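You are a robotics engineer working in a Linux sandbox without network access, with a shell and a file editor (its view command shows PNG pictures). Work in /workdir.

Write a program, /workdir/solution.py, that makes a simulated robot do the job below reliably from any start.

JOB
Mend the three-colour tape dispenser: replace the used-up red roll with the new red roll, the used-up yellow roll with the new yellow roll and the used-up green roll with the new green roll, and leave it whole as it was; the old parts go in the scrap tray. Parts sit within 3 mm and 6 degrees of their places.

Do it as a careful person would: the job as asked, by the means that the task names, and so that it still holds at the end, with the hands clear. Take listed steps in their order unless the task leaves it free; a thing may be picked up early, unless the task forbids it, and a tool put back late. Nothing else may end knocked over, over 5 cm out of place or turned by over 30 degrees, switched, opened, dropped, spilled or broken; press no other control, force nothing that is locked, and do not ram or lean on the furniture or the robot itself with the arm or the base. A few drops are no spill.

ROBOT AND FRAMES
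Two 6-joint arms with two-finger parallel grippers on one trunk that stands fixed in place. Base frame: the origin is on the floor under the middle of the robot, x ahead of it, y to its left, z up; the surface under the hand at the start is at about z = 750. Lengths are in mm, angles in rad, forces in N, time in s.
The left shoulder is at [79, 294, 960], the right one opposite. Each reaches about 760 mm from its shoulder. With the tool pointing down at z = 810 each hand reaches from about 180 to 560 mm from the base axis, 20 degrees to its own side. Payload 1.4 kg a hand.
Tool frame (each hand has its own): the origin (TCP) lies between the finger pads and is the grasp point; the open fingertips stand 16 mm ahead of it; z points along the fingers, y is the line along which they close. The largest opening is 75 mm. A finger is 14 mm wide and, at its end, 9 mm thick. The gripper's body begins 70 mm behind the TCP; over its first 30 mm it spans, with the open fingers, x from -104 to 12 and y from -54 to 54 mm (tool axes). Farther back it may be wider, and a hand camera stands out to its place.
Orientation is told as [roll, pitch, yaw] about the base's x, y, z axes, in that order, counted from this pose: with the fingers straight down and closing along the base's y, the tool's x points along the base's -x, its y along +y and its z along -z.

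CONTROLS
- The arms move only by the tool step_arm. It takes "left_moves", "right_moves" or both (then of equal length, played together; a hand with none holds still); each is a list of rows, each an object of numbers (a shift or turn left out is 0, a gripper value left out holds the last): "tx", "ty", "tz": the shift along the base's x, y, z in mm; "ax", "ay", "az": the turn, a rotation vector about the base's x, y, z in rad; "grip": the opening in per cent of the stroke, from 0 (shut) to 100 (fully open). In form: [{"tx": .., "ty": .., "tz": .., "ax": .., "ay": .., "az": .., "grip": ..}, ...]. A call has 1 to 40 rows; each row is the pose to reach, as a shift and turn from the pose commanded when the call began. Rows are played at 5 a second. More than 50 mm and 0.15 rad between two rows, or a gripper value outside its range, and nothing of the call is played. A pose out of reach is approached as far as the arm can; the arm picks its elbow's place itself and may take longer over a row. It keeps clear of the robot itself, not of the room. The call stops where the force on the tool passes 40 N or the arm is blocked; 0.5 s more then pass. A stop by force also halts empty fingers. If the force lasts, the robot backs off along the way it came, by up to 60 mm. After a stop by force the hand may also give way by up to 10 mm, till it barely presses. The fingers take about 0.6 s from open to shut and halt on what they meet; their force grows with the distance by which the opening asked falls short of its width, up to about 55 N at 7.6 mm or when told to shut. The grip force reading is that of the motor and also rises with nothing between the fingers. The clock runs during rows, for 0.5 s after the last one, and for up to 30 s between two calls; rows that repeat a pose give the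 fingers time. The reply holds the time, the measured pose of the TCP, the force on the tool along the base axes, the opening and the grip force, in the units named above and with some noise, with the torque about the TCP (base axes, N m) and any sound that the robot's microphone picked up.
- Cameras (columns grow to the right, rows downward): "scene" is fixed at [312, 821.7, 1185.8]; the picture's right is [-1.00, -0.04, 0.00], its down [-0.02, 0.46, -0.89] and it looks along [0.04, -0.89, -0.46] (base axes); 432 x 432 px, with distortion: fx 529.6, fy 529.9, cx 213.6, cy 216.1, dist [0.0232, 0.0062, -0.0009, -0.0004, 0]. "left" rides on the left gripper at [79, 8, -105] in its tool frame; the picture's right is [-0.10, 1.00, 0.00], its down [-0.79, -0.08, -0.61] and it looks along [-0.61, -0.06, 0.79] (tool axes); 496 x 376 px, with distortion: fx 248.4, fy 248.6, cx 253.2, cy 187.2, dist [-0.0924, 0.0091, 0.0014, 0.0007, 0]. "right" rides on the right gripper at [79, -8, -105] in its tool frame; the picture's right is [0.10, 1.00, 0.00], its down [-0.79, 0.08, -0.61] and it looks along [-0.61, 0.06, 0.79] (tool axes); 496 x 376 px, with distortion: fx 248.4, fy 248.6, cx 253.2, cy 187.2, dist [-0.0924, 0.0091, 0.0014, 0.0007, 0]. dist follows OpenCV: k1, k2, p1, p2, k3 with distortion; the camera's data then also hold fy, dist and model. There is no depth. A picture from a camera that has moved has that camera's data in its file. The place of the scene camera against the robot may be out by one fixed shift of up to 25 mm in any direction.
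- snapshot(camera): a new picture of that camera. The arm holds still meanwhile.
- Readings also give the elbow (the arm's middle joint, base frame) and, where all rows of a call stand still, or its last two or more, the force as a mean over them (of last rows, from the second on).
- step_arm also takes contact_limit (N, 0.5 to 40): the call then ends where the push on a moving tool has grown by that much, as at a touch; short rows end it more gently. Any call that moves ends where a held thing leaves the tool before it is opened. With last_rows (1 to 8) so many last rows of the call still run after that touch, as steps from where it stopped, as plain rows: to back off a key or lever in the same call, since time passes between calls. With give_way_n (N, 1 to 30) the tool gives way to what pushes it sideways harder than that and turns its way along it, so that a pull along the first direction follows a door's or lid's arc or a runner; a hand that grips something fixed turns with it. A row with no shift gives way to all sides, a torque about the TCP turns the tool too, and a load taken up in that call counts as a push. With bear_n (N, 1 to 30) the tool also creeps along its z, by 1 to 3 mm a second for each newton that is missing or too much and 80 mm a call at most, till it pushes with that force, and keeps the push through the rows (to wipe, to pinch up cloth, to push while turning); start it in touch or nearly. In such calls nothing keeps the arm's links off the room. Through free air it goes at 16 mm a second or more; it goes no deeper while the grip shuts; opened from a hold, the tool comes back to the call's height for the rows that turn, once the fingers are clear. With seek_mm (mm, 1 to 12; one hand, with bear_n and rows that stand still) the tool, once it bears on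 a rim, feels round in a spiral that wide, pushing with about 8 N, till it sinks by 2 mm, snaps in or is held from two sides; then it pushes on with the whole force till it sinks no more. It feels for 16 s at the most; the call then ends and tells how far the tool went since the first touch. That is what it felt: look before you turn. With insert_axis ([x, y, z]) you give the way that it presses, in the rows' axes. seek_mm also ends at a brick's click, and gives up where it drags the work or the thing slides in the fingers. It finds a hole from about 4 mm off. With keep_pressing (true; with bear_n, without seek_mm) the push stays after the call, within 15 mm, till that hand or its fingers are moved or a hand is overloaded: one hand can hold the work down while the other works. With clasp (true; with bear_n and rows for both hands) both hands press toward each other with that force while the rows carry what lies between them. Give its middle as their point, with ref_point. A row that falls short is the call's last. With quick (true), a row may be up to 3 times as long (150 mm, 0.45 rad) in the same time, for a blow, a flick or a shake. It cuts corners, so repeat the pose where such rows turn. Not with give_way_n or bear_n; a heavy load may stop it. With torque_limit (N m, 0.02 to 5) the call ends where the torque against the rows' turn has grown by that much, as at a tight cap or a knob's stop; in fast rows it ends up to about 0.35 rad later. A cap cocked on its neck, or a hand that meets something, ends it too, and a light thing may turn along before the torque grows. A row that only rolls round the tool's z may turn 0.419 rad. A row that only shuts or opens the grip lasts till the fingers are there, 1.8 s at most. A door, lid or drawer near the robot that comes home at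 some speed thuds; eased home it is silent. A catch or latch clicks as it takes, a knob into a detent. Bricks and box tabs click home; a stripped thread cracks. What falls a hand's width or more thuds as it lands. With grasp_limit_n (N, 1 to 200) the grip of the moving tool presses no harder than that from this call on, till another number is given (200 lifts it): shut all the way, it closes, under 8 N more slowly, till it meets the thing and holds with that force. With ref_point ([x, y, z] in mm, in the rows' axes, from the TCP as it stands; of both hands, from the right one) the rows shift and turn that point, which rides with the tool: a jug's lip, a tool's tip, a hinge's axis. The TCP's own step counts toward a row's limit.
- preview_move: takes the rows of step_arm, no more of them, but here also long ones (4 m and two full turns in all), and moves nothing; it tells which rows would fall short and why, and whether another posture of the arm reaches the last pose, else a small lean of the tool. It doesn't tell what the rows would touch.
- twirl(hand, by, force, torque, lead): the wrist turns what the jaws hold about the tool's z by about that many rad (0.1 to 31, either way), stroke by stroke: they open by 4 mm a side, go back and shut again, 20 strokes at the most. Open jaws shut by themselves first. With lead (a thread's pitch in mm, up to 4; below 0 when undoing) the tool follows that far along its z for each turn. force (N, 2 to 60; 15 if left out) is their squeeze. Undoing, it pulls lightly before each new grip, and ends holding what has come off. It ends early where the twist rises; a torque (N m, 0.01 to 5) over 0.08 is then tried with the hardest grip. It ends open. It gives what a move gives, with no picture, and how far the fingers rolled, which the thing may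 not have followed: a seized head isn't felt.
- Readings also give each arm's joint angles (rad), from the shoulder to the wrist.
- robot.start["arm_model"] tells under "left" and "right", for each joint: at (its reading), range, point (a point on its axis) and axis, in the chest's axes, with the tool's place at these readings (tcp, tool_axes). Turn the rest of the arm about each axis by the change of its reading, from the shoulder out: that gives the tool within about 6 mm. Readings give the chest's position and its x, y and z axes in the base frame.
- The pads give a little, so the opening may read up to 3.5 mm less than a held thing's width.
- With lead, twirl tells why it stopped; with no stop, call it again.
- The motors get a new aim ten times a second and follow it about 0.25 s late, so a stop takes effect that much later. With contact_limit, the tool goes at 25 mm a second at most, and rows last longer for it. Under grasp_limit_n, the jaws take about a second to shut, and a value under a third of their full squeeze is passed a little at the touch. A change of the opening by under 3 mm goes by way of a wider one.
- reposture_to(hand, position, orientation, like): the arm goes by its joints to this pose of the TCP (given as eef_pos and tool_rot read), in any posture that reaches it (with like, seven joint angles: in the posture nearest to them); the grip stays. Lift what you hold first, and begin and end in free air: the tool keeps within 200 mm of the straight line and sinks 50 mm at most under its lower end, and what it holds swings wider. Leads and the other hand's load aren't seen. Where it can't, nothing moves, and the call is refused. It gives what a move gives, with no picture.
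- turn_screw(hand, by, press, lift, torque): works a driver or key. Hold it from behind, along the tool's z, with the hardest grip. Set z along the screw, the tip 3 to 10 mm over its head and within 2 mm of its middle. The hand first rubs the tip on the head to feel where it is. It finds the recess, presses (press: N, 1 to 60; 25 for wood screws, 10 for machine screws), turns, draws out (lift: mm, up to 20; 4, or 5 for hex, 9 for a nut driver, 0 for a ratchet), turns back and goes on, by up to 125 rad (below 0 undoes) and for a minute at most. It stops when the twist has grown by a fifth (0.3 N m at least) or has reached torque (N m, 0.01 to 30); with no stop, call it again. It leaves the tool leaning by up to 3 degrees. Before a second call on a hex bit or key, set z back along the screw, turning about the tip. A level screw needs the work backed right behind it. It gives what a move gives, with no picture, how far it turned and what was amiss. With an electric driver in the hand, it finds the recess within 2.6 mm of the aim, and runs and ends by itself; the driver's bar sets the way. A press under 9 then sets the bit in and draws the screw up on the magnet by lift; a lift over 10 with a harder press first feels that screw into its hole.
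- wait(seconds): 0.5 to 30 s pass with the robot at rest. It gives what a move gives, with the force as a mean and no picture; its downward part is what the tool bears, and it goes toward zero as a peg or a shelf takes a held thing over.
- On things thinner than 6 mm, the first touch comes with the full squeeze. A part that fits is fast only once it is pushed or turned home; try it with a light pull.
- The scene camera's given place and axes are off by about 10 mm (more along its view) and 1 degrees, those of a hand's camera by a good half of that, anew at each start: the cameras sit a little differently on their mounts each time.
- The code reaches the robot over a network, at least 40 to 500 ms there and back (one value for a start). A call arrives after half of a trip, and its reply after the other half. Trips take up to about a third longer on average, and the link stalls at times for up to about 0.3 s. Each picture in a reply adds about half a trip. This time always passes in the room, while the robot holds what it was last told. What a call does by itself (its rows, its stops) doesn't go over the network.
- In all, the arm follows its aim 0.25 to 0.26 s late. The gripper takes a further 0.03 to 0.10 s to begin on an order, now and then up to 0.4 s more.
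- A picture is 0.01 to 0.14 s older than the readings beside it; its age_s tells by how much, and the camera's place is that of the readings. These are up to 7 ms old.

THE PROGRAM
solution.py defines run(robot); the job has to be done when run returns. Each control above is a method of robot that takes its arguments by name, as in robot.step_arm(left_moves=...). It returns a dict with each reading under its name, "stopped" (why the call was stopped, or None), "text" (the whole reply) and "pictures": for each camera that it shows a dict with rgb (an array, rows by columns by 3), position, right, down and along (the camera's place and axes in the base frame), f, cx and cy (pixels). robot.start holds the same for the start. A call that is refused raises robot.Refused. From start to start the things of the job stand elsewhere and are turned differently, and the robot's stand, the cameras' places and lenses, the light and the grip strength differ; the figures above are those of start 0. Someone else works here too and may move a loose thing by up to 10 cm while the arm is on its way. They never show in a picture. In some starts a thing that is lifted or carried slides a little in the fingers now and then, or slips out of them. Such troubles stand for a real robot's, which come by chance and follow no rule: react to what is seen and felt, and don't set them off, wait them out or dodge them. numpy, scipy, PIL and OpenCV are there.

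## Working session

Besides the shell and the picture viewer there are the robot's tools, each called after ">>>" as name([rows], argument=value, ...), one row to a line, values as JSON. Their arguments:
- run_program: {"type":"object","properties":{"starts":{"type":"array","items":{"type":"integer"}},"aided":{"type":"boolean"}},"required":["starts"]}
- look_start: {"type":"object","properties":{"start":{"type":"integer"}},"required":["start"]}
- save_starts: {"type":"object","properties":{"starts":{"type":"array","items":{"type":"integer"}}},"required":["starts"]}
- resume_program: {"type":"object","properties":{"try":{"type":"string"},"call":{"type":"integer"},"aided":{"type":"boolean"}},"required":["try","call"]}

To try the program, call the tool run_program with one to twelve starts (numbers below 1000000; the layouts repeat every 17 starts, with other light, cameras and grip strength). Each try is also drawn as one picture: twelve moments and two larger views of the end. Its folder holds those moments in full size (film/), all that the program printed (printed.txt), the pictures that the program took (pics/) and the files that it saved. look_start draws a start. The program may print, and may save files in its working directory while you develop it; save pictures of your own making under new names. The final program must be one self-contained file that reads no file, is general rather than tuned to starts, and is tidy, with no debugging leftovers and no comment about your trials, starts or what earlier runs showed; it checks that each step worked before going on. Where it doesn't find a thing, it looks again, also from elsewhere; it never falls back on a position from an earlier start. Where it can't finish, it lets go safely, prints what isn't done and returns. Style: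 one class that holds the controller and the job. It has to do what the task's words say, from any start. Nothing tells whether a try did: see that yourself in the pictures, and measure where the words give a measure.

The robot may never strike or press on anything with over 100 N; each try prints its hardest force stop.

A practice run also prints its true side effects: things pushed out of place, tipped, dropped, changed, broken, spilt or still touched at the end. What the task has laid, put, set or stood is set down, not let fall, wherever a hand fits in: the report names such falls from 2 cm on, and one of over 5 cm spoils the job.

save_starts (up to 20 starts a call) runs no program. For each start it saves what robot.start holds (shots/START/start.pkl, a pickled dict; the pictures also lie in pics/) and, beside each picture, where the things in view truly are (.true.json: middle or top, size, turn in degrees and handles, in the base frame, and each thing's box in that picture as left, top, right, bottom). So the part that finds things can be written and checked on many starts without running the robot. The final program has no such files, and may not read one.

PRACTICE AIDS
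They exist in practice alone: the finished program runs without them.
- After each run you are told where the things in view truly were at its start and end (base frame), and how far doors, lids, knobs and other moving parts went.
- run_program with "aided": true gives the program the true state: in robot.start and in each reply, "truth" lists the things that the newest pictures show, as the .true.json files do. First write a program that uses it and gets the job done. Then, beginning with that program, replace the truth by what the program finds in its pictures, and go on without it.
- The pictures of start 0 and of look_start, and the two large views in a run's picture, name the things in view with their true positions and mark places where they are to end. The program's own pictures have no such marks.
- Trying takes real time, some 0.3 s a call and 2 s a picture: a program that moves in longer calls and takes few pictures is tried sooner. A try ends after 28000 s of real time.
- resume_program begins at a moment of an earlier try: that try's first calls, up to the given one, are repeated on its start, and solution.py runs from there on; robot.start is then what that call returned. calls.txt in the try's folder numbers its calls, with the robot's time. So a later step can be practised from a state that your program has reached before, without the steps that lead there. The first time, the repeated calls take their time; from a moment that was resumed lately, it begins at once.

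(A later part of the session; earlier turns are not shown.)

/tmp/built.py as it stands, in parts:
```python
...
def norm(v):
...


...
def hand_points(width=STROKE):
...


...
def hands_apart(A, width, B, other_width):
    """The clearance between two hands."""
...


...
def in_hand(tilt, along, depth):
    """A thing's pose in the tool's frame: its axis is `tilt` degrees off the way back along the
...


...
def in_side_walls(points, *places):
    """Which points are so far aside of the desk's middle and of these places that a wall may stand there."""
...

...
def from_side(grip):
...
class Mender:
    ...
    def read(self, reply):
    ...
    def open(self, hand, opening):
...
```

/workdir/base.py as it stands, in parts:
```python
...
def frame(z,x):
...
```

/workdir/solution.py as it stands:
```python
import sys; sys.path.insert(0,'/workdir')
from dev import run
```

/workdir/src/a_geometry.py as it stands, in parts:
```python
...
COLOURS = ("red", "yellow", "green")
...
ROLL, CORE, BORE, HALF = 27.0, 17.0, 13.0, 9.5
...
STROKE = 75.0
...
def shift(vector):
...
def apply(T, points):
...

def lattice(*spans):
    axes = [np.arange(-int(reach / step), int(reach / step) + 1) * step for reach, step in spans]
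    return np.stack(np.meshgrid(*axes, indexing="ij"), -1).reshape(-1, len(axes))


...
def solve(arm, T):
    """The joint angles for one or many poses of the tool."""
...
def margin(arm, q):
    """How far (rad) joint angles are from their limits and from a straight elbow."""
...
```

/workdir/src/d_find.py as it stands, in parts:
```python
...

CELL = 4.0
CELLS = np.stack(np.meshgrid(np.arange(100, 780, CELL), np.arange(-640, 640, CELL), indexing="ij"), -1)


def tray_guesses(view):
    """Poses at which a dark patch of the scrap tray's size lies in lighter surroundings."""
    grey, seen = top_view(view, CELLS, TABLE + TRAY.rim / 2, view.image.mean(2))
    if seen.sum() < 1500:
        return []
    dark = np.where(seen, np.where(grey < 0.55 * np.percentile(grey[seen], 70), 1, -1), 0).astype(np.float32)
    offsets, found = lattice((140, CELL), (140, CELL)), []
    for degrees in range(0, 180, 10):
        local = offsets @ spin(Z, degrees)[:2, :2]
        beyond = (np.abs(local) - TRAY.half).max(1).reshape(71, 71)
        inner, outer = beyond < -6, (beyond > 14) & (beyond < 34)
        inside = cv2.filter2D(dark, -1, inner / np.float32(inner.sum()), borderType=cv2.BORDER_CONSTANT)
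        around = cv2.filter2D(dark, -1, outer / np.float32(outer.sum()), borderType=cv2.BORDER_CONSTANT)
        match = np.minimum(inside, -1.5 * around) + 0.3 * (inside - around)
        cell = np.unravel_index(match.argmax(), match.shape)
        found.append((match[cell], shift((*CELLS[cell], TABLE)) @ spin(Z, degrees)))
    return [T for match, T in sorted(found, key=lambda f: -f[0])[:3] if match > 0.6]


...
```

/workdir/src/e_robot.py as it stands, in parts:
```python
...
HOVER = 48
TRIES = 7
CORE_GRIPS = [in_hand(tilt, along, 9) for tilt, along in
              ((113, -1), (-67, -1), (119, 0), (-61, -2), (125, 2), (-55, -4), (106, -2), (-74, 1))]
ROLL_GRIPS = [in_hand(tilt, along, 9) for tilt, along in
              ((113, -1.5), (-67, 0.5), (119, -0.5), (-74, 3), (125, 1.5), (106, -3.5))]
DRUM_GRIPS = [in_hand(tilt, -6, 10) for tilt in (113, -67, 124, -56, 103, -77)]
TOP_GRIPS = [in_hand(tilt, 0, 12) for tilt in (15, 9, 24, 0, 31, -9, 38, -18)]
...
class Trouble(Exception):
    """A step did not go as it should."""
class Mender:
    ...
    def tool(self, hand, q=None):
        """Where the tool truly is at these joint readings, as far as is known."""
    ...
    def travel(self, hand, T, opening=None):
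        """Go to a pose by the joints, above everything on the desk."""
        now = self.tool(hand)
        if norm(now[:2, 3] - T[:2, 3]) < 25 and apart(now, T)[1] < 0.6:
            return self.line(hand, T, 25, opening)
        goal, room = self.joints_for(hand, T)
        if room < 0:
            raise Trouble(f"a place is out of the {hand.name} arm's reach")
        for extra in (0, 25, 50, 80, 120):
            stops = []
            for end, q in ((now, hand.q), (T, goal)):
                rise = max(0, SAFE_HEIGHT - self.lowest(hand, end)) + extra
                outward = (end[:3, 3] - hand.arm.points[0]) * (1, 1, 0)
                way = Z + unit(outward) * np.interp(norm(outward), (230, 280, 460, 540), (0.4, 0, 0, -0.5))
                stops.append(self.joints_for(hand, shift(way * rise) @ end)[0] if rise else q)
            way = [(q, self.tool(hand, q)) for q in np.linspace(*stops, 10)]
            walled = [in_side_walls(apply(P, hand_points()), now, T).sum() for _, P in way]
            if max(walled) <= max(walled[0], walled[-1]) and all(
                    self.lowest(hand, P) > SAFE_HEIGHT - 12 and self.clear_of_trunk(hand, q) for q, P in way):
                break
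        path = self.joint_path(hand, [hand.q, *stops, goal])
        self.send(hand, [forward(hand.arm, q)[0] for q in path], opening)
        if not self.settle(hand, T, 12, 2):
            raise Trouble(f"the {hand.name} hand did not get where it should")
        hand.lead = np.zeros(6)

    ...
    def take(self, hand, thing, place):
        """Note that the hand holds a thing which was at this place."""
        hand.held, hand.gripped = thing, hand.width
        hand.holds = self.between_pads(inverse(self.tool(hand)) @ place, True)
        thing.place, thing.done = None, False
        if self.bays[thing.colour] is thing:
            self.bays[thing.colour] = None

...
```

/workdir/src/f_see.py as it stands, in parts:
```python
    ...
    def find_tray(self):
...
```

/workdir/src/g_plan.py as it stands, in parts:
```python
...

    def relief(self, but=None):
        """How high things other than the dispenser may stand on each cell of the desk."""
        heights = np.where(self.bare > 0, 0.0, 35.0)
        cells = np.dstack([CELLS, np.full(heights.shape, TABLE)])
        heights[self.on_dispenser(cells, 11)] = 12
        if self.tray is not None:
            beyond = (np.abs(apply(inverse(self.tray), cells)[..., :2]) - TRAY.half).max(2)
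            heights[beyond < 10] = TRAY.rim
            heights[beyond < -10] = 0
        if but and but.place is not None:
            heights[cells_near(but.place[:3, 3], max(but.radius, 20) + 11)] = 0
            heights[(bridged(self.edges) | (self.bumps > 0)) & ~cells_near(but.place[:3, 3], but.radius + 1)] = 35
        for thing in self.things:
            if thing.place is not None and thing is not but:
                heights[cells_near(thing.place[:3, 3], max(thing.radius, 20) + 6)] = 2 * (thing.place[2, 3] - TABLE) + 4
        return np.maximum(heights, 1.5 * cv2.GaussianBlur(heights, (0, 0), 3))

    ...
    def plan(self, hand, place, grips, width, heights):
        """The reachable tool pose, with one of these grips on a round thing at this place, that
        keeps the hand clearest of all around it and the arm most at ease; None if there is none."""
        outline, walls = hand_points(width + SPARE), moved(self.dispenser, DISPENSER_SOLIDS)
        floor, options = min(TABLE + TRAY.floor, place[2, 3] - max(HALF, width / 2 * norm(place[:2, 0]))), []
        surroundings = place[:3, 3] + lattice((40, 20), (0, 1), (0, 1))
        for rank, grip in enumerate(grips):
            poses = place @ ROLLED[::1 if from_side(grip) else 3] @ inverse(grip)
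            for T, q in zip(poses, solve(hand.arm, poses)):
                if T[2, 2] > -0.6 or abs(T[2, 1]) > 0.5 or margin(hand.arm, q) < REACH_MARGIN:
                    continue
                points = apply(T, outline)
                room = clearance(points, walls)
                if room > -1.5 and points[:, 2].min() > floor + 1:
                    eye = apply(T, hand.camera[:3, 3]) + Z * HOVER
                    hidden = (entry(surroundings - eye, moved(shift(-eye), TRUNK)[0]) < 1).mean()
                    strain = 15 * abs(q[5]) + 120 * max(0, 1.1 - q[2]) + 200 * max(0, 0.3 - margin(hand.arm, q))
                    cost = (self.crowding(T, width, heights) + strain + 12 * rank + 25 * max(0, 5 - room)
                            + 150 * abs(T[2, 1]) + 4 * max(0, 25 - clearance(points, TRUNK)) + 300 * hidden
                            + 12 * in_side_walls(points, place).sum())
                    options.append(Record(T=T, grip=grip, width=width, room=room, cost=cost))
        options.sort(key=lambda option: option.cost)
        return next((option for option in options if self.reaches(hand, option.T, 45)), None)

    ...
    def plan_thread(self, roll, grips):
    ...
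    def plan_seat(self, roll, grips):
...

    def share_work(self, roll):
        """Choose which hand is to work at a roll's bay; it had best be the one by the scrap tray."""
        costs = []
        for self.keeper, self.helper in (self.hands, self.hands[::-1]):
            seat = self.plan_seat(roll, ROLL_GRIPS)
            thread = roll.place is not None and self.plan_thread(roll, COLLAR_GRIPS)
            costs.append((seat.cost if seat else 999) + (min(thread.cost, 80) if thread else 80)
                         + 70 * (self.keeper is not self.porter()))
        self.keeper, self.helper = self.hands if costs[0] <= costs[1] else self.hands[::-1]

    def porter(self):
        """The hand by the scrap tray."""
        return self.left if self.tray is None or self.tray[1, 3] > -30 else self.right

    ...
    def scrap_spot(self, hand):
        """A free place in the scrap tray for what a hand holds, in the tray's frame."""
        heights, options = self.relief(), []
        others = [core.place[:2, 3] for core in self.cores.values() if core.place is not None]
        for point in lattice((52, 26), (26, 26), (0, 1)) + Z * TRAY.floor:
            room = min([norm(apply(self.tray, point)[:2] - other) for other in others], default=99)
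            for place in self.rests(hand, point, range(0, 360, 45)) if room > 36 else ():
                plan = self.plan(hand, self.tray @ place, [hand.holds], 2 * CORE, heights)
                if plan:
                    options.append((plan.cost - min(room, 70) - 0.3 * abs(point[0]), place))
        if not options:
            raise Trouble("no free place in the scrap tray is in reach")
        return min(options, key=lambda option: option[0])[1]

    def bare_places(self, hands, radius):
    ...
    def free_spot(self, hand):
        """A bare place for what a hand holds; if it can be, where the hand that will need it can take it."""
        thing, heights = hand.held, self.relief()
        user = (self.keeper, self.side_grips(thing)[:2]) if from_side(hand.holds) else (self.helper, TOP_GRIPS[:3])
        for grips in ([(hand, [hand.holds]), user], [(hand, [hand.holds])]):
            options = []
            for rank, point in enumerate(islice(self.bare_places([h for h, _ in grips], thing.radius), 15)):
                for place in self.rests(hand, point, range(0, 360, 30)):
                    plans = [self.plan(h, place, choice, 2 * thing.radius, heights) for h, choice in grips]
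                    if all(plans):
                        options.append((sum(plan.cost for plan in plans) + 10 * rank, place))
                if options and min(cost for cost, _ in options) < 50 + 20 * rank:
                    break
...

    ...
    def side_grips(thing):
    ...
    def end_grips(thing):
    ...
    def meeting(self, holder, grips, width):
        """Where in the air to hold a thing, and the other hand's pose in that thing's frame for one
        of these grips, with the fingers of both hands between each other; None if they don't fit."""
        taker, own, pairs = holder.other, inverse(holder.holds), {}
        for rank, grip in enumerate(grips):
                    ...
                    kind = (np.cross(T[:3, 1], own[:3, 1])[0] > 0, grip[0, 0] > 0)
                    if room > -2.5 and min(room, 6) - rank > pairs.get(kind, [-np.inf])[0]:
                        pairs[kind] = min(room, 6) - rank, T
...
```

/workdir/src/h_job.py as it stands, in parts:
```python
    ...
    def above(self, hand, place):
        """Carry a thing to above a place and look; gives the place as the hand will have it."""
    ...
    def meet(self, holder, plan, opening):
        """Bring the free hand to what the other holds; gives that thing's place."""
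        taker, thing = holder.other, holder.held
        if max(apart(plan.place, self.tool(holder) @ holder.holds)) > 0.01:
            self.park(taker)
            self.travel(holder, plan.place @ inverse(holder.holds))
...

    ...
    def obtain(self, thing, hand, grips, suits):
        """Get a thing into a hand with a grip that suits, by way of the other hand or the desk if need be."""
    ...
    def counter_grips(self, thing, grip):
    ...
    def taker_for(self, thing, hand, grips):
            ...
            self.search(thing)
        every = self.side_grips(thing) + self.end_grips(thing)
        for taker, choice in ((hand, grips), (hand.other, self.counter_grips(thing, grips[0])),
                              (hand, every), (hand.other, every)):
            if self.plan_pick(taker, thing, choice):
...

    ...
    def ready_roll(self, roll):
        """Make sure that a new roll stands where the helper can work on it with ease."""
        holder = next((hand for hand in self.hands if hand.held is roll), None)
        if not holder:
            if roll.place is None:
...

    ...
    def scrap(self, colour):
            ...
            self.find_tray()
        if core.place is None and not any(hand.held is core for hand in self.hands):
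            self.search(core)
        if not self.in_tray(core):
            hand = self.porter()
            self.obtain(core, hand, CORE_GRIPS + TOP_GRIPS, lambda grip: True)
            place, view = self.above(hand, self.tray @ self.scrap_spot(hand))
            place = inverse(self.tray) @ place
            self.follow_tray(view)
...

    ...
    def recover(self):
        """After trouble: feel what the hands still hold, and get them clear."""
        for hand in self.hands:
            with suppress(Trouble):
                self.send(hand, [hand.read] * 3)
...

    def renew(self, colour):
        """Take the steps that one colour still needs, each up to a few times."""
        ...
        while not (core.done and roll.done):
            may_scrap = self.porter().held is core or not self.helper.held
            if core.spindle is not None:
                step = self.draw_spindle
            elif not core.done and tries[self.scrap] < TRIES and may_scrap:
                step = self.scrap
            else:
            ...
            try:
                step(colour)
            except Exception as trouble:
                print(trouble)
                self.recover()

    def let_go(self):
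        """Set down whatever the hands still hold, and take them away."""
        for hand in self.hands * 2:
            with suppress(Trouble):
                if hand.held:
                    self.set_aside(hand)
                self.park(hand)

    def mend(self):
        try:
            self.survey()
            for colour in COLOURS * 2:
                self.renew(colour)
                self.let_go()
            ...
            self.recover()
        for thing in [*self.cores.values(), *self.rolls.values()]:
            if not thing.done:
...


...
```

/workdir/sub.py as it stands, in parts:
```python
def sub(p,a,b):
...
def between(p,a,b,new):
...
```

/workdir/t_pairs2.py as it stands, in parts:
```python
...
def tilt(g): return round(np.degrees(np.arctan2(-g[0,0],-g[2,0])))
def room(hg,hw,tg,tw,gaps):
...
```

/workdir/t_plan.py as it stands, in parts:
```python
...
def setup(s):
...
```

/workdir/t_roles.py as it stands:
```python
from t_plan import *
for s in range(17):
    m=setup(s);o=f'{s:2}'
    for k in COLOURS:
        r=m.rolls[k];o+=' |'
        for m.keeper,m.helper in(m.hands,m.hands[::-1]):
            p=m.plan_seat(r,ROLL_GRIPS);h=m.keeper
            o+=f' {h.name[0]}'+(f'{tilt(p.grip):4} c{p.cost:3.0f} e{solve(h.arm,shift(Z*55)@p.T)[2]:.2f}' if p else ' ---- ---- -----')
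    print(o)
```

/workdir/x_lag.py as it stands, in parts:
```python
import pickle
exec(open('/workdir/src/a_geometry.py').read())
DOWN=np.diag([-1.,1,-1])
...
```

```bash
cd /workdir; for s in 9 11 12 15 16 20 22 23; do ./S 25:$s 80 | grep -v "does not sit\|settle .* 0 calls\|== set_aside" | cut -c1-175; done
```

```text
025_start9 ['[469 t821] UNFINISHED', '[469 t821] cpu 166.19344051899998'] collar ++ inspect ['0.93 4.7mm 3.9deg', '0.93 4.7mm 4.7deg', '0.92 4.3mm 4.3deg', '0.91 3.9mm 4.6deg'
   meet right                |[120 t274] measure v120 0.00/0 [330.3 109.1 900.6] ax[-35 -33 88] off [ 0. 0. -0.] 0.0deg
   pick left new red roll    |[205 t395] held new red roll 0.78/112 [-4.9 -0. 12. ] ax[ 95 0 -30] was [-0.7 0. 8.3] ax[ 92 0 -39] w 53.3 sp 0
   pick left new red roll    |[249 t450] approach left to 14 err [ -0. -0. -11.7] q3 1.57
   pick left new red roll    |[268 t476] !! step_arm stopped in row 6 (left hand): the held thing left the tool; the commanded pose is now the measured one ['stopped in row 6 
   pick left new red roll    |[268 t476] RECOVER the left arm stopped: stopped in row 6 (left hand): the held thing left the tool; the commanded pose is now the measured one
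   search new red roll       |[272 t481] == search new red roll
   search new red roll       |[274 t484] spot v274 new red roll FOUND [461.4 146.3 791.5] ax[-12 99 2] sp 0 0.77/85 paint 0.92
   scrap yellow              |[357 t643] measure v357 0.00/0 [495.8 335.8 772.1] ax[-85 -52 2] off [0. 0. 0.] 0.0deg
   meet right                |[396 t710] measure v396 0.00/0 [333.9 108.7 901.4] ax[-53 -52 67] off [ 0. 0. -0.] 0.0deg
   pick left new yellow roll |[451 t801] held new yellow roll 0.92/131 [-7.3 -0. 12.4] ax[ 95 0 -32] was [-2.2 0. 7.8] ax[ 92 0 -39] w 53.0 sp 0
   pick left new yellow roll |[462 t814] approach left to 14 err [-0.1 0.2 -4.5] q3 1.44
   inspect new yellow roll   |[469 t821] ABORT too many recoveries
025_start11 ['[487 t723] UNFINISHED', '[487 t723] cpu 150.142943763'] collar +-+ inspect ['0.93 4.9mm 4.2deg', '0.96 3.8mm 4.3deg', '0.94 4.3mm 4.3deg', '0.91 4.0mm 4.2deg', '
   pick right new red roll   |[113 t231] !! step_arm stopped in row 6 (right hand): the held thing left the tool; the commanded pose is now the measured one ['stopped in row 6
   pick right new red roll   |[113 t231] RECOVER the right arm stopped: stopped in row 6 (right hand): the held thing left the tool; the commanded pose is now the measured one
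   search new red roll       |[118 t238] == search new red roll
   search new red roll       |[120 t239] spot v120 new red roll FOUND [ 506.5 -109.7 758.3] ax[ -4 2 100] sp 15.0 0.81/125 paint 0.94
   meet right                |[139 t272] measure v139 0.00/0 [331.3 106.6 897.8] ax[-34 -34 88] off [0. 0. 0.] 0.0deg
   pick left new red roll    |[195 t346] held new red roll 0.73/107 [-5. 0.1 15.2] ax[ 95 -1 -31] was [-1. -0. 10.5] ax[ 92 0 -39] w 52.3 sp 0
   pick left new red roll    |[206 t357] approach left to 14 err [ 0.1 -1.2 -9.9] q3 1.30
   pick left new red roll    |[227 t380] held new red roll 0.77/110 [-4.3 0. 11. ] ax[ 95 -1 -30] was [ 0.1 -0. 7.1] ax[ 92 0 -39] w 52.6 sp 0
   pick left new red roll    |[261 t415] held new red roll 0.78/112 [-6.2 0. 12.5] ax[ 95 0 -31] was [-1.6 0. 7.3] ax[ 92 0 -39] w 52.6 sp 0
   pick left new red roll    |[272 t426] approach left to 14 err [-0.9 -2.1 -5.5] q3 1.32
   meet right                |[413 t628] measure v413 0.00/0 [400.9 25.8 900.9] ax[-33 -34 88] off [0. 0. 0.] 0.0deg
   pick left new yellow roll |[469 t706] held new yellow roll 0.87/123 [-7.3 -0.1 10.3] ax[ 94 0 -34] was [-1.9 0. 5.6] ax[ 92 0 -39] w 51.6 sp 0
   pick left new yellow roll |[480 t717] approach left to 14 err [-0.7 -2.1 -9.5] q3 1.18
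   inspect new yellow roll   |[487 t723] ABORT too many recoveries
025_start12 ['[479 t818] UNFINISHED', '[479 t818] cpu 201.998337136'] collar ++ inspect ['0.90 3.5mm 4.0deg', '0.96 4.0mm 3.6deg', '0.90 2.0mm 4.3deg', '0.70 4.6mm 3.0deg', '0
   thread red                |[63 t162] held spindle of the red roll 0.83/40 [ 1.2 0.3 34.5] ax[-14 -3 -99] was [ 0.8 -0. 27.3] ax[-16 0 -99] w 28.5 sp 0
   meet right                |[95 t217] approach left to 0 err [ 3.6 -1.3 4.6] q3 2.11
   meet right                |[97 t219] settle left 2 calls err [ 3.1 -2.2 3.7] 1.0deg False
   meet right                |[98 t225] shut left for 54.0 w 40.7 False other moved [ 8.3 -22.7 -19.3]
   meet right                |[98 t225] RECOVER the left hand closed to 40.7 mm at the new red roll
   meet right                |[118 t268] shut left for 54.0 w 40.8 False other moved [ 9.9 -22.1 -17. ]
   meet right                |[118 t268] RECOVER the left hand closed to 40.8 mm at the new red roll
   meet right                |[136 t304] approach left to 0 err [3.6 0.7 4.7] q3 2.00
   meet right                |[142 t313] held new red roll 0.92/157 [ 4.1 -0.1 16.8] ax[-83 -4 56] was [0.6 0. 7.9] ax[-82 0 57] w 51.7 sp 0
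   scrap yellow              |[304 t566] measure v304 0.00/0 [458.7 255.4 767.7] ax[ 90 -42 -3] off [ 0. -0. 0.] 0.0deg
   meet right                |[342 t628] measure v342 0.00/0 [398.6 -52. 906.9] ax[-41 -24 88] off [ 0. 0. -0.] 0.0deg
   pick left new yellow roll |[396 t710] held new yellow roll 0.65/91 [-6.2 0. 12. ] ax[ 94 0 -34] was [-1.8 0. 7.5] ax[ 92 0 -39] w 52.1 sp 0
   pick left new yellow roll |[430 t753] held new yellow roll 0.65/92 [-4.2 0.1 13.7] ax[ 94 -1 -34] was [0.2 0. 9.2] ax[ 92 0 -39] w 51.7 sp 0
   pick left new yellow roll |[435 t760] held new yellow roll 0.53/75 [-3.9 0.1 13.4] ax[ 95 0 -32] was [-4. 0. 13.3] ax[ 94 0 -33] w 51.7 sp 0
   pick left new yellow roll |[461 t794] held new yellow roll 0.61/83 [-6.5 0. 10.5] ax[ 94 -2 -34] was [-2.8 0. 6.4] ax[ 92 0 -39] w 51.8 sp 0
   inspect new yellow roll   |[479 t818] ABORT too many recoveries
025_start15 ['[492 t897] UNFINISHED', '[492 t897] cpu 156.706950186'] collar ++ inspect ['0.93 4.2mm 4.7deg', '0.95 3.6mm 4.7deg', '0.91 4.3mm 4.4deg', '0.93 4.2mm 4.1deg', '0
   seat red                  |[142 t336] approach left to 38 err [ 1.3 -0.5 4.5] q3 1.02
   pick left new red roll    |[172 t377] held new red roll 0.79/120 [-6.4 -0.1 11.1] ax[ 95 1 -31] was [-1.8 0. 7.3] ax[ 92 0 -39] w 52.9 sp 0
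   pick left new red roll    |[209 t430] approach left to 38 err [-0.8 -1.6 7.1] q3 1.08
   pick left new red roll    |[240 t473] approach left to 38 err [ 1.6 -1. 7.5] q3 1.07
   pick left new red roll    |[304 t561] approach left to 38 err [ 1.5 -0.7 5.5] q3 1.07
   pick left new yellow roll |[474 t874] held new yellow roll 0.87/123 [-5.7 -0. 11.6] ax[ 95 -1 -31] was [0.1 0. 8. ] ax[ 92 0 -39] w 51.9 sp 0
   inspect new yellow roll   |[492 t897] ABORT too many recoveries
025_start16 ['[620 t1005] UNFINISHED', '[620 t1005] cpu 220.03135621'] collar +++ inspect ['0.95 4.3mm 4.1deg', '0.93 2.6mm 4.0deg', '0.73 3.5mm 2.9deg', '0.67 3.7mm 2.5deg', 
   meet right                |[118 t247] measure v118 0.00/0 [398.6 -55.7 907.9] ax[-40 -24 88] off [ 0. 0. -0.] 0.0deg
   pick left new red roll    |[174 t325] held new red roll 0.83/120 [-4.4 0. 13.1] ax[ 95 0 -31] was [-0.5 0. 9. ] ax[ 92 0 -39] w 52.5 sp 0
   meet right                |[283 t521] measure v283 0.00/0 [396.6 106.8 903.4] ax[-33 -33 88] off [ 1. -0.6 0.4] 0.1deg
   pick left new yellow roll |[371 t637] held new yellow roll 0.70/99 [-7.1 0.1 10.7] ax[ 95 2 -31] was [-2.5 0. 7. ] ax[ 92 0 -38] w 52.9 sp 0
   pick left new yellow roll |[433 t712] held new yellow roll 0.78/111 [-6.6 -0. 11.3] ax[ 95 1 -33] was [-1.6 0. 7.3] ax[ 92 0 -39] w 52.7 sp 0
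   pick left new yellow roll |[438 t717] held new yellow roll 0.55/78 [-6.4 0.1 11. ] ax[ 95 2 -32] was [-6.7 0. 11.4] ax[ 94 0 -33] w 52.7 sp 0
   scrap green               |[521 t846] measure v521 0.54/15 [270. 242.4 770.1] ax[-10 99 1] off [ 0.2 1.5 -0.2] 0.6deg
   meet right                |[561 t915] measure v561 0.00/0 [397. 108.4 902.7] ax[-24 -41 88] off [ 0. 0. -0.] 0.0deg
   seat green                |[587 t958] held new green roll 0.53/77 [-4.1 0.1 7.5] ax[ 95 -3 -30] was [-4.3 -0. 7.7] ax[ 95 0 -31] w 53.5 sp 0
   pick left new yellow roll |[620 t1005] ABORT budget
025_start20 ['[620 t1013] UNFINISHED', '[620 t1013] cpu 205.984732989'] collar ++ inspect ['0.91 3.6mm 4.0deg', '0.94 3.7mm 4.5deg', '0.97 3.3mm 4.2deg', '0.93 2.8mm 4.3deg', 
   thread red                |[84 t206] approach right to 29 err [-1. -0. -4.7] q3 0.92
   meet right                |[113 t248] measure v113 0.00/0 [400.5 106.6 909. ] ax[-35 -34 87] off [ 0. 0. -0.] 0.0deg
   share_work new yellow roll|[248 t428] keeper right
   meet right                |[290 t502] shut left for 30.0 w 32.3 False other moved [-0.1 0. 0. ]
   meet right                |[327 t570] approach left to 0 err [ 4.3 3.4 -1.2] q3 1.82
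   meet right                |[329 t572] settle left 2 calls err [ 3. 1. -4.] 0.9deg False
   meet right                |[333 t578] held used-up yellow roll 0.81/110 [ 2.9 -0.4 20.8] ax[-26 1 -97] was [-0.2 -0. 8.7] ax[-26 0 -97] w 32.8 sp None
   meet left                 |[357 t627] held new yellow roll 0.50/72 [ 0.3 -0.2 12. ] ax[-26 3 -97] was [ 0.3 -0.3 12. ] ax[-21 0 -98] w 53.3 sp 0
   pick right new yellow roll|[418 t714] held new yellow roll 0.90/143 [-3.2 0.1 11.1] ax[-85 -1 53] was [1.6 0. 5.4] ax[-81 0 58] w 52.3 sp 0
   pick right new yellow roll|[429 t726] approach right to 14 err [ 1.1 3.1 -4.8] q3 1.62
   pick right new yellow roll|[450 t752] held new yellow roll 0.97/154 [-3.4 0. 11. ] ax[-85 -1 53] was [0.8 0. 6.3] ax[-82 0 57] w 51.8 sp 0
   pick right new yellow roll|[482 t789] held new yellow roll 0.89/130 [-6.2 0.1 10.7] ax[-91 0 42] was [-1.4 0. 6.8] ax[-87 0 48] w 51.8 sp 0
   meet right                |[593 t970] measure v593 0.00/0 [397.6 25.4 904.3] ax[-41 -24 88] off [ 0. 0. -0.] 0.0deg
   meet right                |[602 t982] held new green roll 0.72/94 [ 0.8 -0.3 1.9] ax[ 92 0 -39] was [ 0.8 -0. 7.5] ax[ 92 0 -39] w 53.0 sp 0
   seat green                |[620 t1013] ABORT budget
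025_start22 ['[412 t803] DONE', '[412 t803] cpu 183.441786054'] collar +++ inspect ['0.95 2.3mm 3.5deg', '0.99 2.3mm 3.2deg', '0.99 2.2mm 2.7deg']
025_start23 ['[620 t1083] UNFINISHED', '[620 t1083] cpu 214.547943548'] collar +++ inspect ['0.89 3.7mm 3.5deg', '0.91 3.0mm 3.3deg', '0.91 4.6mm 3.7deg', '0.74 4.9mm 3.1deg',
   search new red roll       |[22 t58] == search new red roll
   search new red roll       |[24 t87] spot v24 new red roll none None
   search new red roll       |[26 t90] spot v26 new red roll none None
   search new red roll       |[28 t93] spot v28 new red roll none None
   search new red roll       |[30 t97] spot v30 new red roll none None
   search new red roll       |[32 t102] spot v32 new red roll none None
   search new red roll       |[34 t107] spot v34 new red roll FOUND [ 188.9 -458.8 760.1] ax[ 1 0 100] sp None 0.87/143 paint 0.97
   meet right                |[123 t286] measure v123 0.00/0 [400.9 26.8 903.3] ax[-34 -34 88] off [ 0. 0. -0.] 0.0deg
   pick left new red roll    |[179 t371] held new red roll 0.78/113 [-4.5 -0.1 12.1] ax[ 95 0 -31] was [-0.9 -0. 7.5] ax[ 92 0 -39] w 53.1 sp 0
   meet right                |[271 t534] measure v271 0.00/0 [400.6 25.9 900.3] ax[-25 -43 87] off [ 0. 0. -0.] 0.0deg
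   pick left new yellow roll |[357 t658] held new yellow roll 0.87/124 [-4.8 -0.2 12.6] ax[ 95 -1 -31] was [-1.6 -0. 6.8] ax[ 92 0 -39] w 52.4 sp 0
   pick left new yellow roll |[391 t701] held new yellow roll 0.90/130 [-4.5 -0.2 15. ] ax[ 94 -1 -34] was [-0.2 0. 10.4] ax[ 92 0 -39] w 51.6 sp 0
   pick left new yellow roll |[395 t706] approach left to 38 err [ 0.2 -1.3 4.5] q3 1.57
   pick left new yellow roll |[422 t741] held new yellow roll 0.93/136 [-3. -0.2 13.8] ax[ 95 -1 -32] was [ 0.2 -0. 8.8] ax[ 92 0 -39] w 51.7 sp 0
   pick left new yellow roll |[456 t783] held new yellow roll 0.87/125 [-4. -0.2 13.2] ax[ 95 -1 -33] was [-0.9 -0. 8.6] ax[ 92 0 -39] w 51.4 sp 0
   scrap green               |[529 t916] measure v529 0.55/35 [405.9 183.3 771. ] ax[-99 -14 -3] off [ 1.7 -1.6 1.7] 1.6deg
   seat green                |[596 t1041] held new green roll 0.49/73 [-2.7 -0.1 5.8] ax[ 96 -1 -29] was [-2.6 -0.2 5.7] ax[ 96 0 -29] w 53.2 sp 0
   pick left new yellow roll |[619 t1081] held new yellow roll 0.88/126 [-6.6 -0.3 11.7] ax[ 95 0 -31] was [-2.7 -0. 7.6] ax[ 92 0 -38] w 51.6 sp 0
   pick left new yellow roll |[620 t1083] ABORT budget
```

```bash
cd /workdir; cat > t_pairs3.py <<'EOF'
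exec(open('t_pairs2.py').read().split('for name,H')[0])
for name,H,hw,Tk,tw in(('core side->top',CORE_GRIPS,33,TOP_GRIPS,34),('core side->side',CORE_GRIPS,33,CORE_GRIPS,34),('core top->side',TOP_GRIPS,33,CORE_GRIPS,34),('core side->shallow top',CORE_GRIPS,33,[in_hand(t,0,16) for t in(15,9,24,0,31,-9,38,-18)],34)):
    print(name,[tilt(t) for t in Tk])
    for h in H: print(f'{tilt(h):5}',*['%5.1f'%room(h,hw,t,tw,(12,25,40,60))[0] for t in Tk])
EOF
python3 t_pairs3.py
```

```text
core side->top [15, 9, 24, 0, 31, -9, 38, -18]
  113  -1.6  -2.7  -1.0  -3.2  -1.6  -3.8  -2.2  -4.2
  -67  -0.1  -1.7   0.3  -3.2  -4.4  -4.2  -4.8  -4.0
  119  -0.9  -1.2  -0.1  -3.2  -1.2  -3.3  -1.3  -3.8
  -61  -8.5  -7.6 -10.2  -4.6 -10.2  -4.4 -10.9  -4.1
  125  -0.1  -1.6   0.4  -1.9  -0.3  -3.4  -0.6  -3.7
  -55 -13.8 -11.7 -15.5  -4.9 -16.3  -4.2 -13.9  -4.0
  106  -2.6  -2.8  -2.4  -3.6  -3.9  -4.0  -3.8  -4.5
  -74   0.4  -0.4   1.3  -1.6  -0.4  -4.2  -3.7  -4.1
core side->side [113, -67, 119, -61, 125, -55, 106, -74]
  113  -5.4  -5.2  -4.8  -5.0  -4.8  -5.1  -4.9  -4.8
  -67  -5.2  -5.0  -5.0  -4.8  -5.1  -4.8  -4.6  -4.8
  119  -5.0  -5.4  -5.0  -5.4  -4.8  -5.6  -5.0  -5.1
  -61  -5.4  -5.0  -5.4  -5.0  -5.6  -4.8  -5.3  -5.0
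  125  -5.2  -5.5  -5.2  -5.4  -4.8  -5.6  -5.0  -5.3
  -55  -5.5  -5.2  -5.4  -5.2  -5.6  -4.8  -5.5  -5.0
  106  -5.2  -4.1  -4.8  -4.5  -4.7  -4.1  -4.6  -4.5
  -74  -4.9  -5.0  -4.8  -4.8  -4.6  -4.8  -4.5  -4.6
core top->side [113, -67, 119, -61, 125, -55, 106, -74]
   15  -0.6   1.4  -0.1  -0.4   0.9  -8.0  -1.3   2.2
    9  -1.4   0.7   0.2  -1.5   0.1  -7.3  -1.7   1.1
   24  -0.3   0.3   0.9  -4.1   1.5 -10.5  -1.4   2.1
    0  -1.8  -1.3  -2.1  -3.3  -1.3  -4.5  -3.2  -1.3
   31   0.0  -2.2   1.0  -5.0   1.4 -11.8  -2.1  -0.4
   -9  -3.2  -3.4  -2.4  -3.9  -2.3  -4.1  -3.3  -3.2
   38  -1.7  -3.5   1.1  -8.8   0.5 -10.3  -3.2  -2.8
  -18  -3.5  -3.5  -3.3  -3.5  -3.3  -3.8  -3.8  -3.6
core side->shallow top [15, 9, 24, 0, 31, -9, 38, -18]
  113  -1.6  -1.6  -0.1  -2.6  -0.5  -3.7  -1.7  -4.1
  -67   1.5   0.4   0.3  -1.8  -3.0  -4.7  -3.9  -4.4
  119   0.2  -0.6   0.6  -1.7   0.4  -3.2   0.5  -3.3
  -61 -10.0  -9.6 -10.2  -5.2 -10.2  -4.7  -9.1  -4.4
  125   1.4   0.2   0.9  -1.0   1.9  -2.9   0.1  -3.0
  -55 -13.3 -13.3 -16.3  -5.2 -16.7  -4.7 -15.0  -4.4
  106  -2.2  -2.1  -2.0  -3.4  -3.0  -3.9  -3.7  -4.2
  -74   2.3   1.9   2.2   0.4   0.9  -2.4  -2.8  -4.4
```

```bash
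cd /workdir; cp -r src old/src_025; python3 - <<'EOF'
from sub import *
E,F,G,H,D='src/e_robot.py','src/f_see.py','src/g_plan.py','src/h_job.py','src/d_find.py'
sub(E,"((113, -1), (-67, -1), (119, 0), (-61, -2), (125, 2), (-55, -4), (106, -2), (-74, 1))]","((113, -1), (-67, -1), (119, 0), (-74, 1), (125, 2), (106, -2), (-61, -2), (-55, -4))]")
sub(E,"for tilt in (113, -67, 124, -56, 103, -77)]","for tilt in (113, -67, 124, -77, 103, -56)]")
sub(E,"        hand.held, hand.gripped = thing, hand.width\n","        hand.held, hand.gripped, hand.meetings = thing, hand.width, 0\n")
sub(E,'''            way = [(q, self.tool(hand, q)) for q in np.linspace(*stops, 10)]
            walled = [in_side_walls(apply(P, hand_points()), now, T).sum() for _, P in way]
            if max(walled) <= max(walled[0], walled[-1]) and all(
''','''            way = [(q, self.tool(hand, q)) for q in np.linspace(*stops, 16)]
            walled = [in_side_walls(apply(P, hand_points()), now, T).sum() for _, P in way]
            gaps = [hands_apart(P, STROKE, self.tool(hand.other), hand.other.width) for _, P in way]
            if max(walled) <= max(walled[0], walled[-1]) and min(gaps) >= min(gaps[0], gaps[-1], 25) and all(
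''')
sub(G,'''            for T, q in zip(poses, solve(hand.arm, poses)):
''','''            for T, q, raised in zip(poses, solve(hand.arm, poses), solve(hand.arm, shift(Z * HOVER) @ poses)):
''')
sub(G,'''                    strain = 15 * abs(q[5]) + 120 * max(0, 1.1 - q[2]) + 200 * max(0, 0.3 - margin(hand.arm, q))
''','''                    strain = (15 * abs(q[5]) + np.interp(min(q[2], raised[2]), (0.4, 0.8, 1.1), (260, 36, 0))
                              + 200 * max(0, 0.3 - margin(hand.arm, q)))
''')
sub(G,"if room > -2.5 and min(room, 6)","if room > 0.8 and min(room, 6)")
sub(G,'''with the fingers of both hands between each other; None if they don't fit."""
        taker, own''','''with the fingers of both hands between each other. None if they don't fit,
        or if that has been tried twice with this hold."""
        if holder.meetings > 1:
            return None
        taker, own''')
sub(G,'''    def porter(self):
        """The hand by the scrap tray."""
''','''    def porter(self, core=None):
        """The hand that holds a used-up roll if it reaches the scrap tray, or else the one by the tray."""
        holder = core and self.holder(core)
        if holder and self.tray is not None and self.scrap_spot(holder) is not None:
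            return holder
''')
sub(G,'''in the tray's frame."""
        heights, options''','''in the tray's frame; None if there is none."""
        heights, options''')
sub(G,'''                if plan:
                    options.append((plan.cost - min(room, 70) - 0.3 * abs(point[0]), place))
        if not options:
            raise Trouble("no free place in the scrap tray is in reach")
        return min(options, key=lambda option: option[0])[1]
''','''                if plan:
                    options.append((plan.cost - min(room, 70) - 0.3 * abs(point[0]), place))
        return cheapest(options)
''')
sub(G,'''        user = (self.keeper, self.side_grips(thing)[:2]) if from_side(hand.holds) else (self.helper, TOP_GRIPS[:3])
''','''        user = (self.keeper, self.side_grips(thing)[:2]) if from_side(hand.holds) else (self.helper, TOP_GRIPS[:3])
        if thing.radius == CORE and thing.spindle is None:
            user = self.porter(), user[1]
''')
sub(G,"                return min(options, key=lambda option: option[0])[1]\n","                return cheapest(options)\n")
sub(G,'''    def relief(self''','''    def holder(self, thing):
        return next((hand for hand in self.hands if hand.held is thing), None)

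    def relief(self''')
sub('src/a_geometry.py','''def lattice(''','''def cheapest(options):
    """From pairs of a cost and a choice, the choice that costs least; None if there is none."""
    return min(options, key=lambda option: option[0], default=(0, None))[1]


def lattice(''')
sub(H,"        holder = next((hand for hand in self.hands if hand.held is roll), None)\n","        holder = self.holder(roll)\n")
sub(H,"if core.place is None and not any(hand.held is core for hand in self.hands):","if core.place is None and not self.holder(core):")
sub(H,'''            hand = self.porter()
            self.obtain(core, hand, CORE_GRIPS + TOP_GRIPS, lambda grip: True)
            place, view = self.above(hand, self.tray @ self.scrap_spot(hand))
''','''            hand = self.porter(core)
            self.obtain(core, hand, CORE_GRIPS + TOP_GRIPS, lambda grip: True)
            place = self.scrap_spot(hand)
            if place is None:
                self.find_tray()
                raise Trouble("no free place in the scrap tray is in reach")
            place, view = self.above(hand, self.tray @ place)
''')
sub(H,'''            may_scrap = self.porter().held is core or not self.helper.held
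            if core.spindle is not None:
                step = self.draw_spindle
            elif not core.done and tries[self.scrap] < TRIES and may_scrap:
''','''            if core.spindle is not None:
                step = self.draw_spindle
            elif not core.done and tries[self.scrap] < TRIES and (not self.helper.held or self.porter(core).held is core):
''')
sub(H,'''        taker, thing = holder.other, holder.held
        if max(''','''        taker, thing = holder.other, holder.held
        holder.meetings += 1
        if max(''')
sub(H,'''        every = self.side_grips(thing) + self.end_grips(thing)
        for taker, choice in ((hand, grips), (hand.other, self.counter_grips(thing, grips[0])),
                              (hand, every), (hand.other, every)):''','''        counter, every = self.counter_grips(thing, grips[0]), self.side_grips(thing) + self.end_grips(thing)
        for taker, choice in ((hand, grips), (hand.other, counter[:3]), (hand.other, counter),
                              (hand, every), (hand.other, every)):''')
between(H,"    def let_go(self):","        for thing in [*self.cores.values(), *self.rolls.values()]:",'''    def let_go(self):
        """Set down whatever the hands still hold, and take them away."""
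        for hand in self.hands * 2:
            if hand.held:
                self.attempt(self.set_aside, hand)
            self.attempt(self.park, hand)

    def mend(self):
        if self.attempt(self.survey):
            for colour in COLOURS * 2:
                self.attempt(self.renew, colour)
                self.let_go()
''')
sub(H,'''            try:
                step(colour)
            except Exception as trouble:
                print(trouble)
                self.recover()
''','''            self.attempt(step, colour)
''')
sub(H,'''    def renew(self''','''    def attempt(self, step, *arguments):
        """Take a step, and recover if it fails; tell whether it worked."""
        try:
            step(*arguments)
        except Exception as trouble:
            print(trouble)
            self.recover()
            return False
        return True

    def renew(self''')
sub(D,'''        match = np.minimum(inside, -1.5 * around) + 0.3 * (inside - around)
''','''        match = (np.minimum(inside, -1.5 * around) + 0.3 * (inside - around)) * (CELLS[..., 0] < FARTHEST)
''')
sub(D,"CELL = 4.0\n","CELL = 4.0\nFARTHEST = 630.0  # No hand could work in a tray that stood farther ahead.\n")
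EOF
cat sub.py; sed -n '/def let_go/,$p' src/h_job.py; python3 t_roles.py | sed -n '2p;11p;15p;16p'; python3 t_cost.py | cut -c1-200
```

```text
def sub(p,a,b):
    p=p if p[0]=='/' else '/workdir/'+p;s=open(p).read();assert a in s,(p,a);open(p,'w').write(s.replace(a,b,1))
def between(p,a,b,new):
    p=p if p[0]=='/' else '/workdir/'+p;s=open(p).read();i=s.index(a);j=s.index(b,i) if b else len(s);open(p,'w').write(s[:i]+new+s[j:])
    def let_go(self):
        """Set down whatever the hands still hold, and take them away."""
        for hand in self.hands * 2:
            if hand.held:
                self.attempt(self.set_aside, hand)
            self.attempt(self.park, hand)

    def mend(self):
        if self.attempt(self.survey):
            for colour in COLOURS * 2:
                self.attempt(self.renew, colour)
                self.let_go()
        for thing in [*self.cores.values(), *self.rolls.values()]:
            if not thing.done:
                print(f"Not done: the {thing.name} is not in {'its bay' if thing.radius == ROLL else 'the scrap tray'}.")


def run(robot):
    Mender(robot).mend()
 1 | l -67 c 20 e1.63 r 113 c 15 e1.83 | l -67 c 19 e1.35 r 113 c 17 e1.93 | l -67 c 33 e0.96 r 113 c 20 e1.99
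10 | l -67 c 55 e0.82 r 113 c 14 e1.88 | l -67 c102 e0.95 r 113 c 16 e1.99 | l -67 c233 e0.95 r 113 c 19 e2.06
14 | l -67 c 18 e1.40 r 113 c 48 e1.18 | l -67 c 26 e1.01 r 113 c 50 e1.16 | l -67 c187 e0.75 r 113 c 52 e1.08
15 | l -67 c 28 e1.16 r 113 c 10 e1.88 | l -67 c 45 e0.92 r 113 c 11 e2.06 | l -67 c 88 e0.97 r 113 c 13 e2.20
 0 | left   89 [113, 119, 125] r->[ 312. -212.] 7 | left   20 [113, 119, 125] | left    1 [113, 119, 106] 5s
 1 | left    1 [-67, -74] | left    2 [-67, -74] | left    2 [-67, -74] 3s
 2 | left    1 [-67, -74] | left    0 [-67, -74] | left    2 [-67, -74] 3s
 3 | left    9 [-67, -74] | right  14 [113, 119, 125] | left    0 [-67, -74] 3s
 4 | left    2 [-67, -74] | left    1 [-67, -74] | left    1 [-67, -74] 3s
 5 | left    9 [113, 119, 125] | left    2 [113, 119, 125] | left    0 [113, 119, 125] 3s
 6 | left   -1 [-67, -74] r->[ 312. -340.] 10 | left    0 [-67, -74] | left    1 [-67, -74] 4s
 7 | left    1 [113, 119, 125] | left    1 [113, 119, 125] | left    4 [113, 119, -67] 3s
 8 | left    2 [-67, -74] | left    9 [-67, -74] | left   15 [-67, -74] 3s
 9 | left    2 [-67, -74] | left    0 [-67, -74] | left   -1 [-67, -74] r->[ 312. -340.] 10 3s
10 | left   -1 [-67, -74] r->[ 312. -340.] 10 | right  -1 [113, 119, 125] r->[364. -16.] 0 | right  -1 [113, 106, 119] r->[364. -16.] 0 7s
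11 | left    2 [-67, -74] | left   -1 [-67, -74] r->[ 312. -340.] 10 | left    1 [-67, -74] 3s
12 | left   -1 [113, -67, 119] r->[ 312. -172.] 5 | left    1 [-67, -74, 113] | left    2 [-67, -74] 5s
13 | left    1 [113, -67, 119] | left    1 [-67, -74, 113] | left   12 [-67, -74, 106] 3s
14 | left    0 [-67, -74] | left    1 [-67] | left    1 [-67] 3s
15 | left    2 [-67, -74] | left    1 [-67, -74] | left    2 [-67, -74] 3s
16 | left    1 [-67, -74] | left    1 [-67, -74] | left    1 [-67, -74] 3s
```

```bash
cd /workdir; python3 - <<'EOF'
from sub import *
G,H='src/g_plan.py','src/h_job.py'
between(G,"    def share_work","    def porter",'''    def share_work(self, roll):
        """Choose which hand is to work at a roll's bay; it had best reach the scrap tray too."""
        costs = []
        for self.keeper, self.helper in (self.hands, self.hands[::-1]):
            seat = self.plan_seat(roll, ROLL_GRIPS)
            thread = roll.place is not None and self.plan_thread(roll, COLLAR_GRIPS)
            far = self.tray is None or norm(self.tray[:2, 3] - self.keeper.arm.points[0][:2]) > 600
            costs.append((seat.cost if seat else 999) + (min(thread.cost, 60) if thread else 60)
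                         + (0 if self.keeper is self.porter() else 110 if far else 25))
        self.keeper, self.helper = self.hands if costs[0] <= costs[1] else self.hands[::-1]

''')
s=open(H).read().replace("with suppress(Trouble):","with suppress(Exception):");open(H,'w').write(s)
EOF
python3 t_cost.py | cut -c1-200 | grep right; cat src/[a-z]_*.py > solution.py; python3 -c "import solution"
```

```text
10 | right  -1 [113, 119, 125] r->[364. -16.] 0 | right  -1 [113, 119, 125] r->[364. -16.] 0 | right  -1 [113, 106, 119] r->[364. -16.] 0 5s
```

```bash
cd /workdir; python3 - <<'EOF'
from t_plan import *
m=setup(14);r=m.rolls['green']
for m.keeper,m.helper in(m.hands,m.hands[::-1]):
    s=m.plan_seat(r,ROLL_GRIPS);t=m.plan_thread(r,COLLAR_GRIPS);print(s.cost,t and t.cost,m.tray[:3,3],m.keeper.arm.points[0],norm(m.tray[:2,3]-m.keeper.arm.points[0][:2]))
EOF
```

```text
186.6395480608774 0.8667624091672566 [411. 190. 750.] [ 60.1 300.1 919.3] 367.8019186246858
52.031835595142724 None [411. 190. 750.] [  59.9 -299.9  919.3] 602.7079652236231
```

```bash
cd /workdir; python3 - <<'EOF'
from t_plan import *
for s in(1,6,8,10,13,14,15):
    m=setup(s);o=f'{s} {norm(m.tray[:2,3]-m.right.arm.points[0][:2]):.0f}';h=m.right
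    for k in COLOURS:
        h.held,h.holds=m.cores[k],CORE_GRIPS[0];m.bays[k]=None;sp=m.scrap_spot(h)
        if sp is None: o+=' none';continue
        p=m.plan(h,m.tray@sp,[h.holds],34,m.relief());m.cores[k].place=m.tray@sp;o+=f' {sp[:2,3]} c{p.cost:.0f} e{solve(h.arm,shift(Z*55)@p.T)[2]:.2f}'
    print(o)
EOF
```

```text
1 581 [-26. -26.] c22 e0.91 [ 52. -26.] c84 e1.07 [-52.   0.] c171 e0.79
6 557 [-26. -26.] c3 e1.21 [-26.  26.] c48 e0.98 [26.  0.] c62 e1.00
8 600 [-26. -26.] c54 e0.79 [ 26. -26.] c134 e0.81 [-52.   0.] c206 e0.89
10 454 [26. 26.] c1 e1.49 [ 26. -26.] c1 e1.79 [-26.   0.] c137 e1.21
13 629 [-26. -26.] c103 e0.75 [-52.   0.] c608 e0.60 none
14 603 [-52. -26.] c58 e0.91 [ 26. -26.] c117 e0.72 [-26.   0.] c290 e0.61
15 558 [-52.   0.] c5 e1.27 [  0. -26.] c36 e0.91 [ 0. 26.] c66 e0.89
```

```bash
cd /workdir; sed -i 's/self.keeper.arm.points\[0\]\[:2\]) > 600/self.keeper.arm.points[0][:2]) > 610/' src/g_plan.py; cat src/[a-z]_*.py > solution.py; python3 -c "import solution"; wc solution.py
```

```text
 1837 11633 93878 solution.py
```

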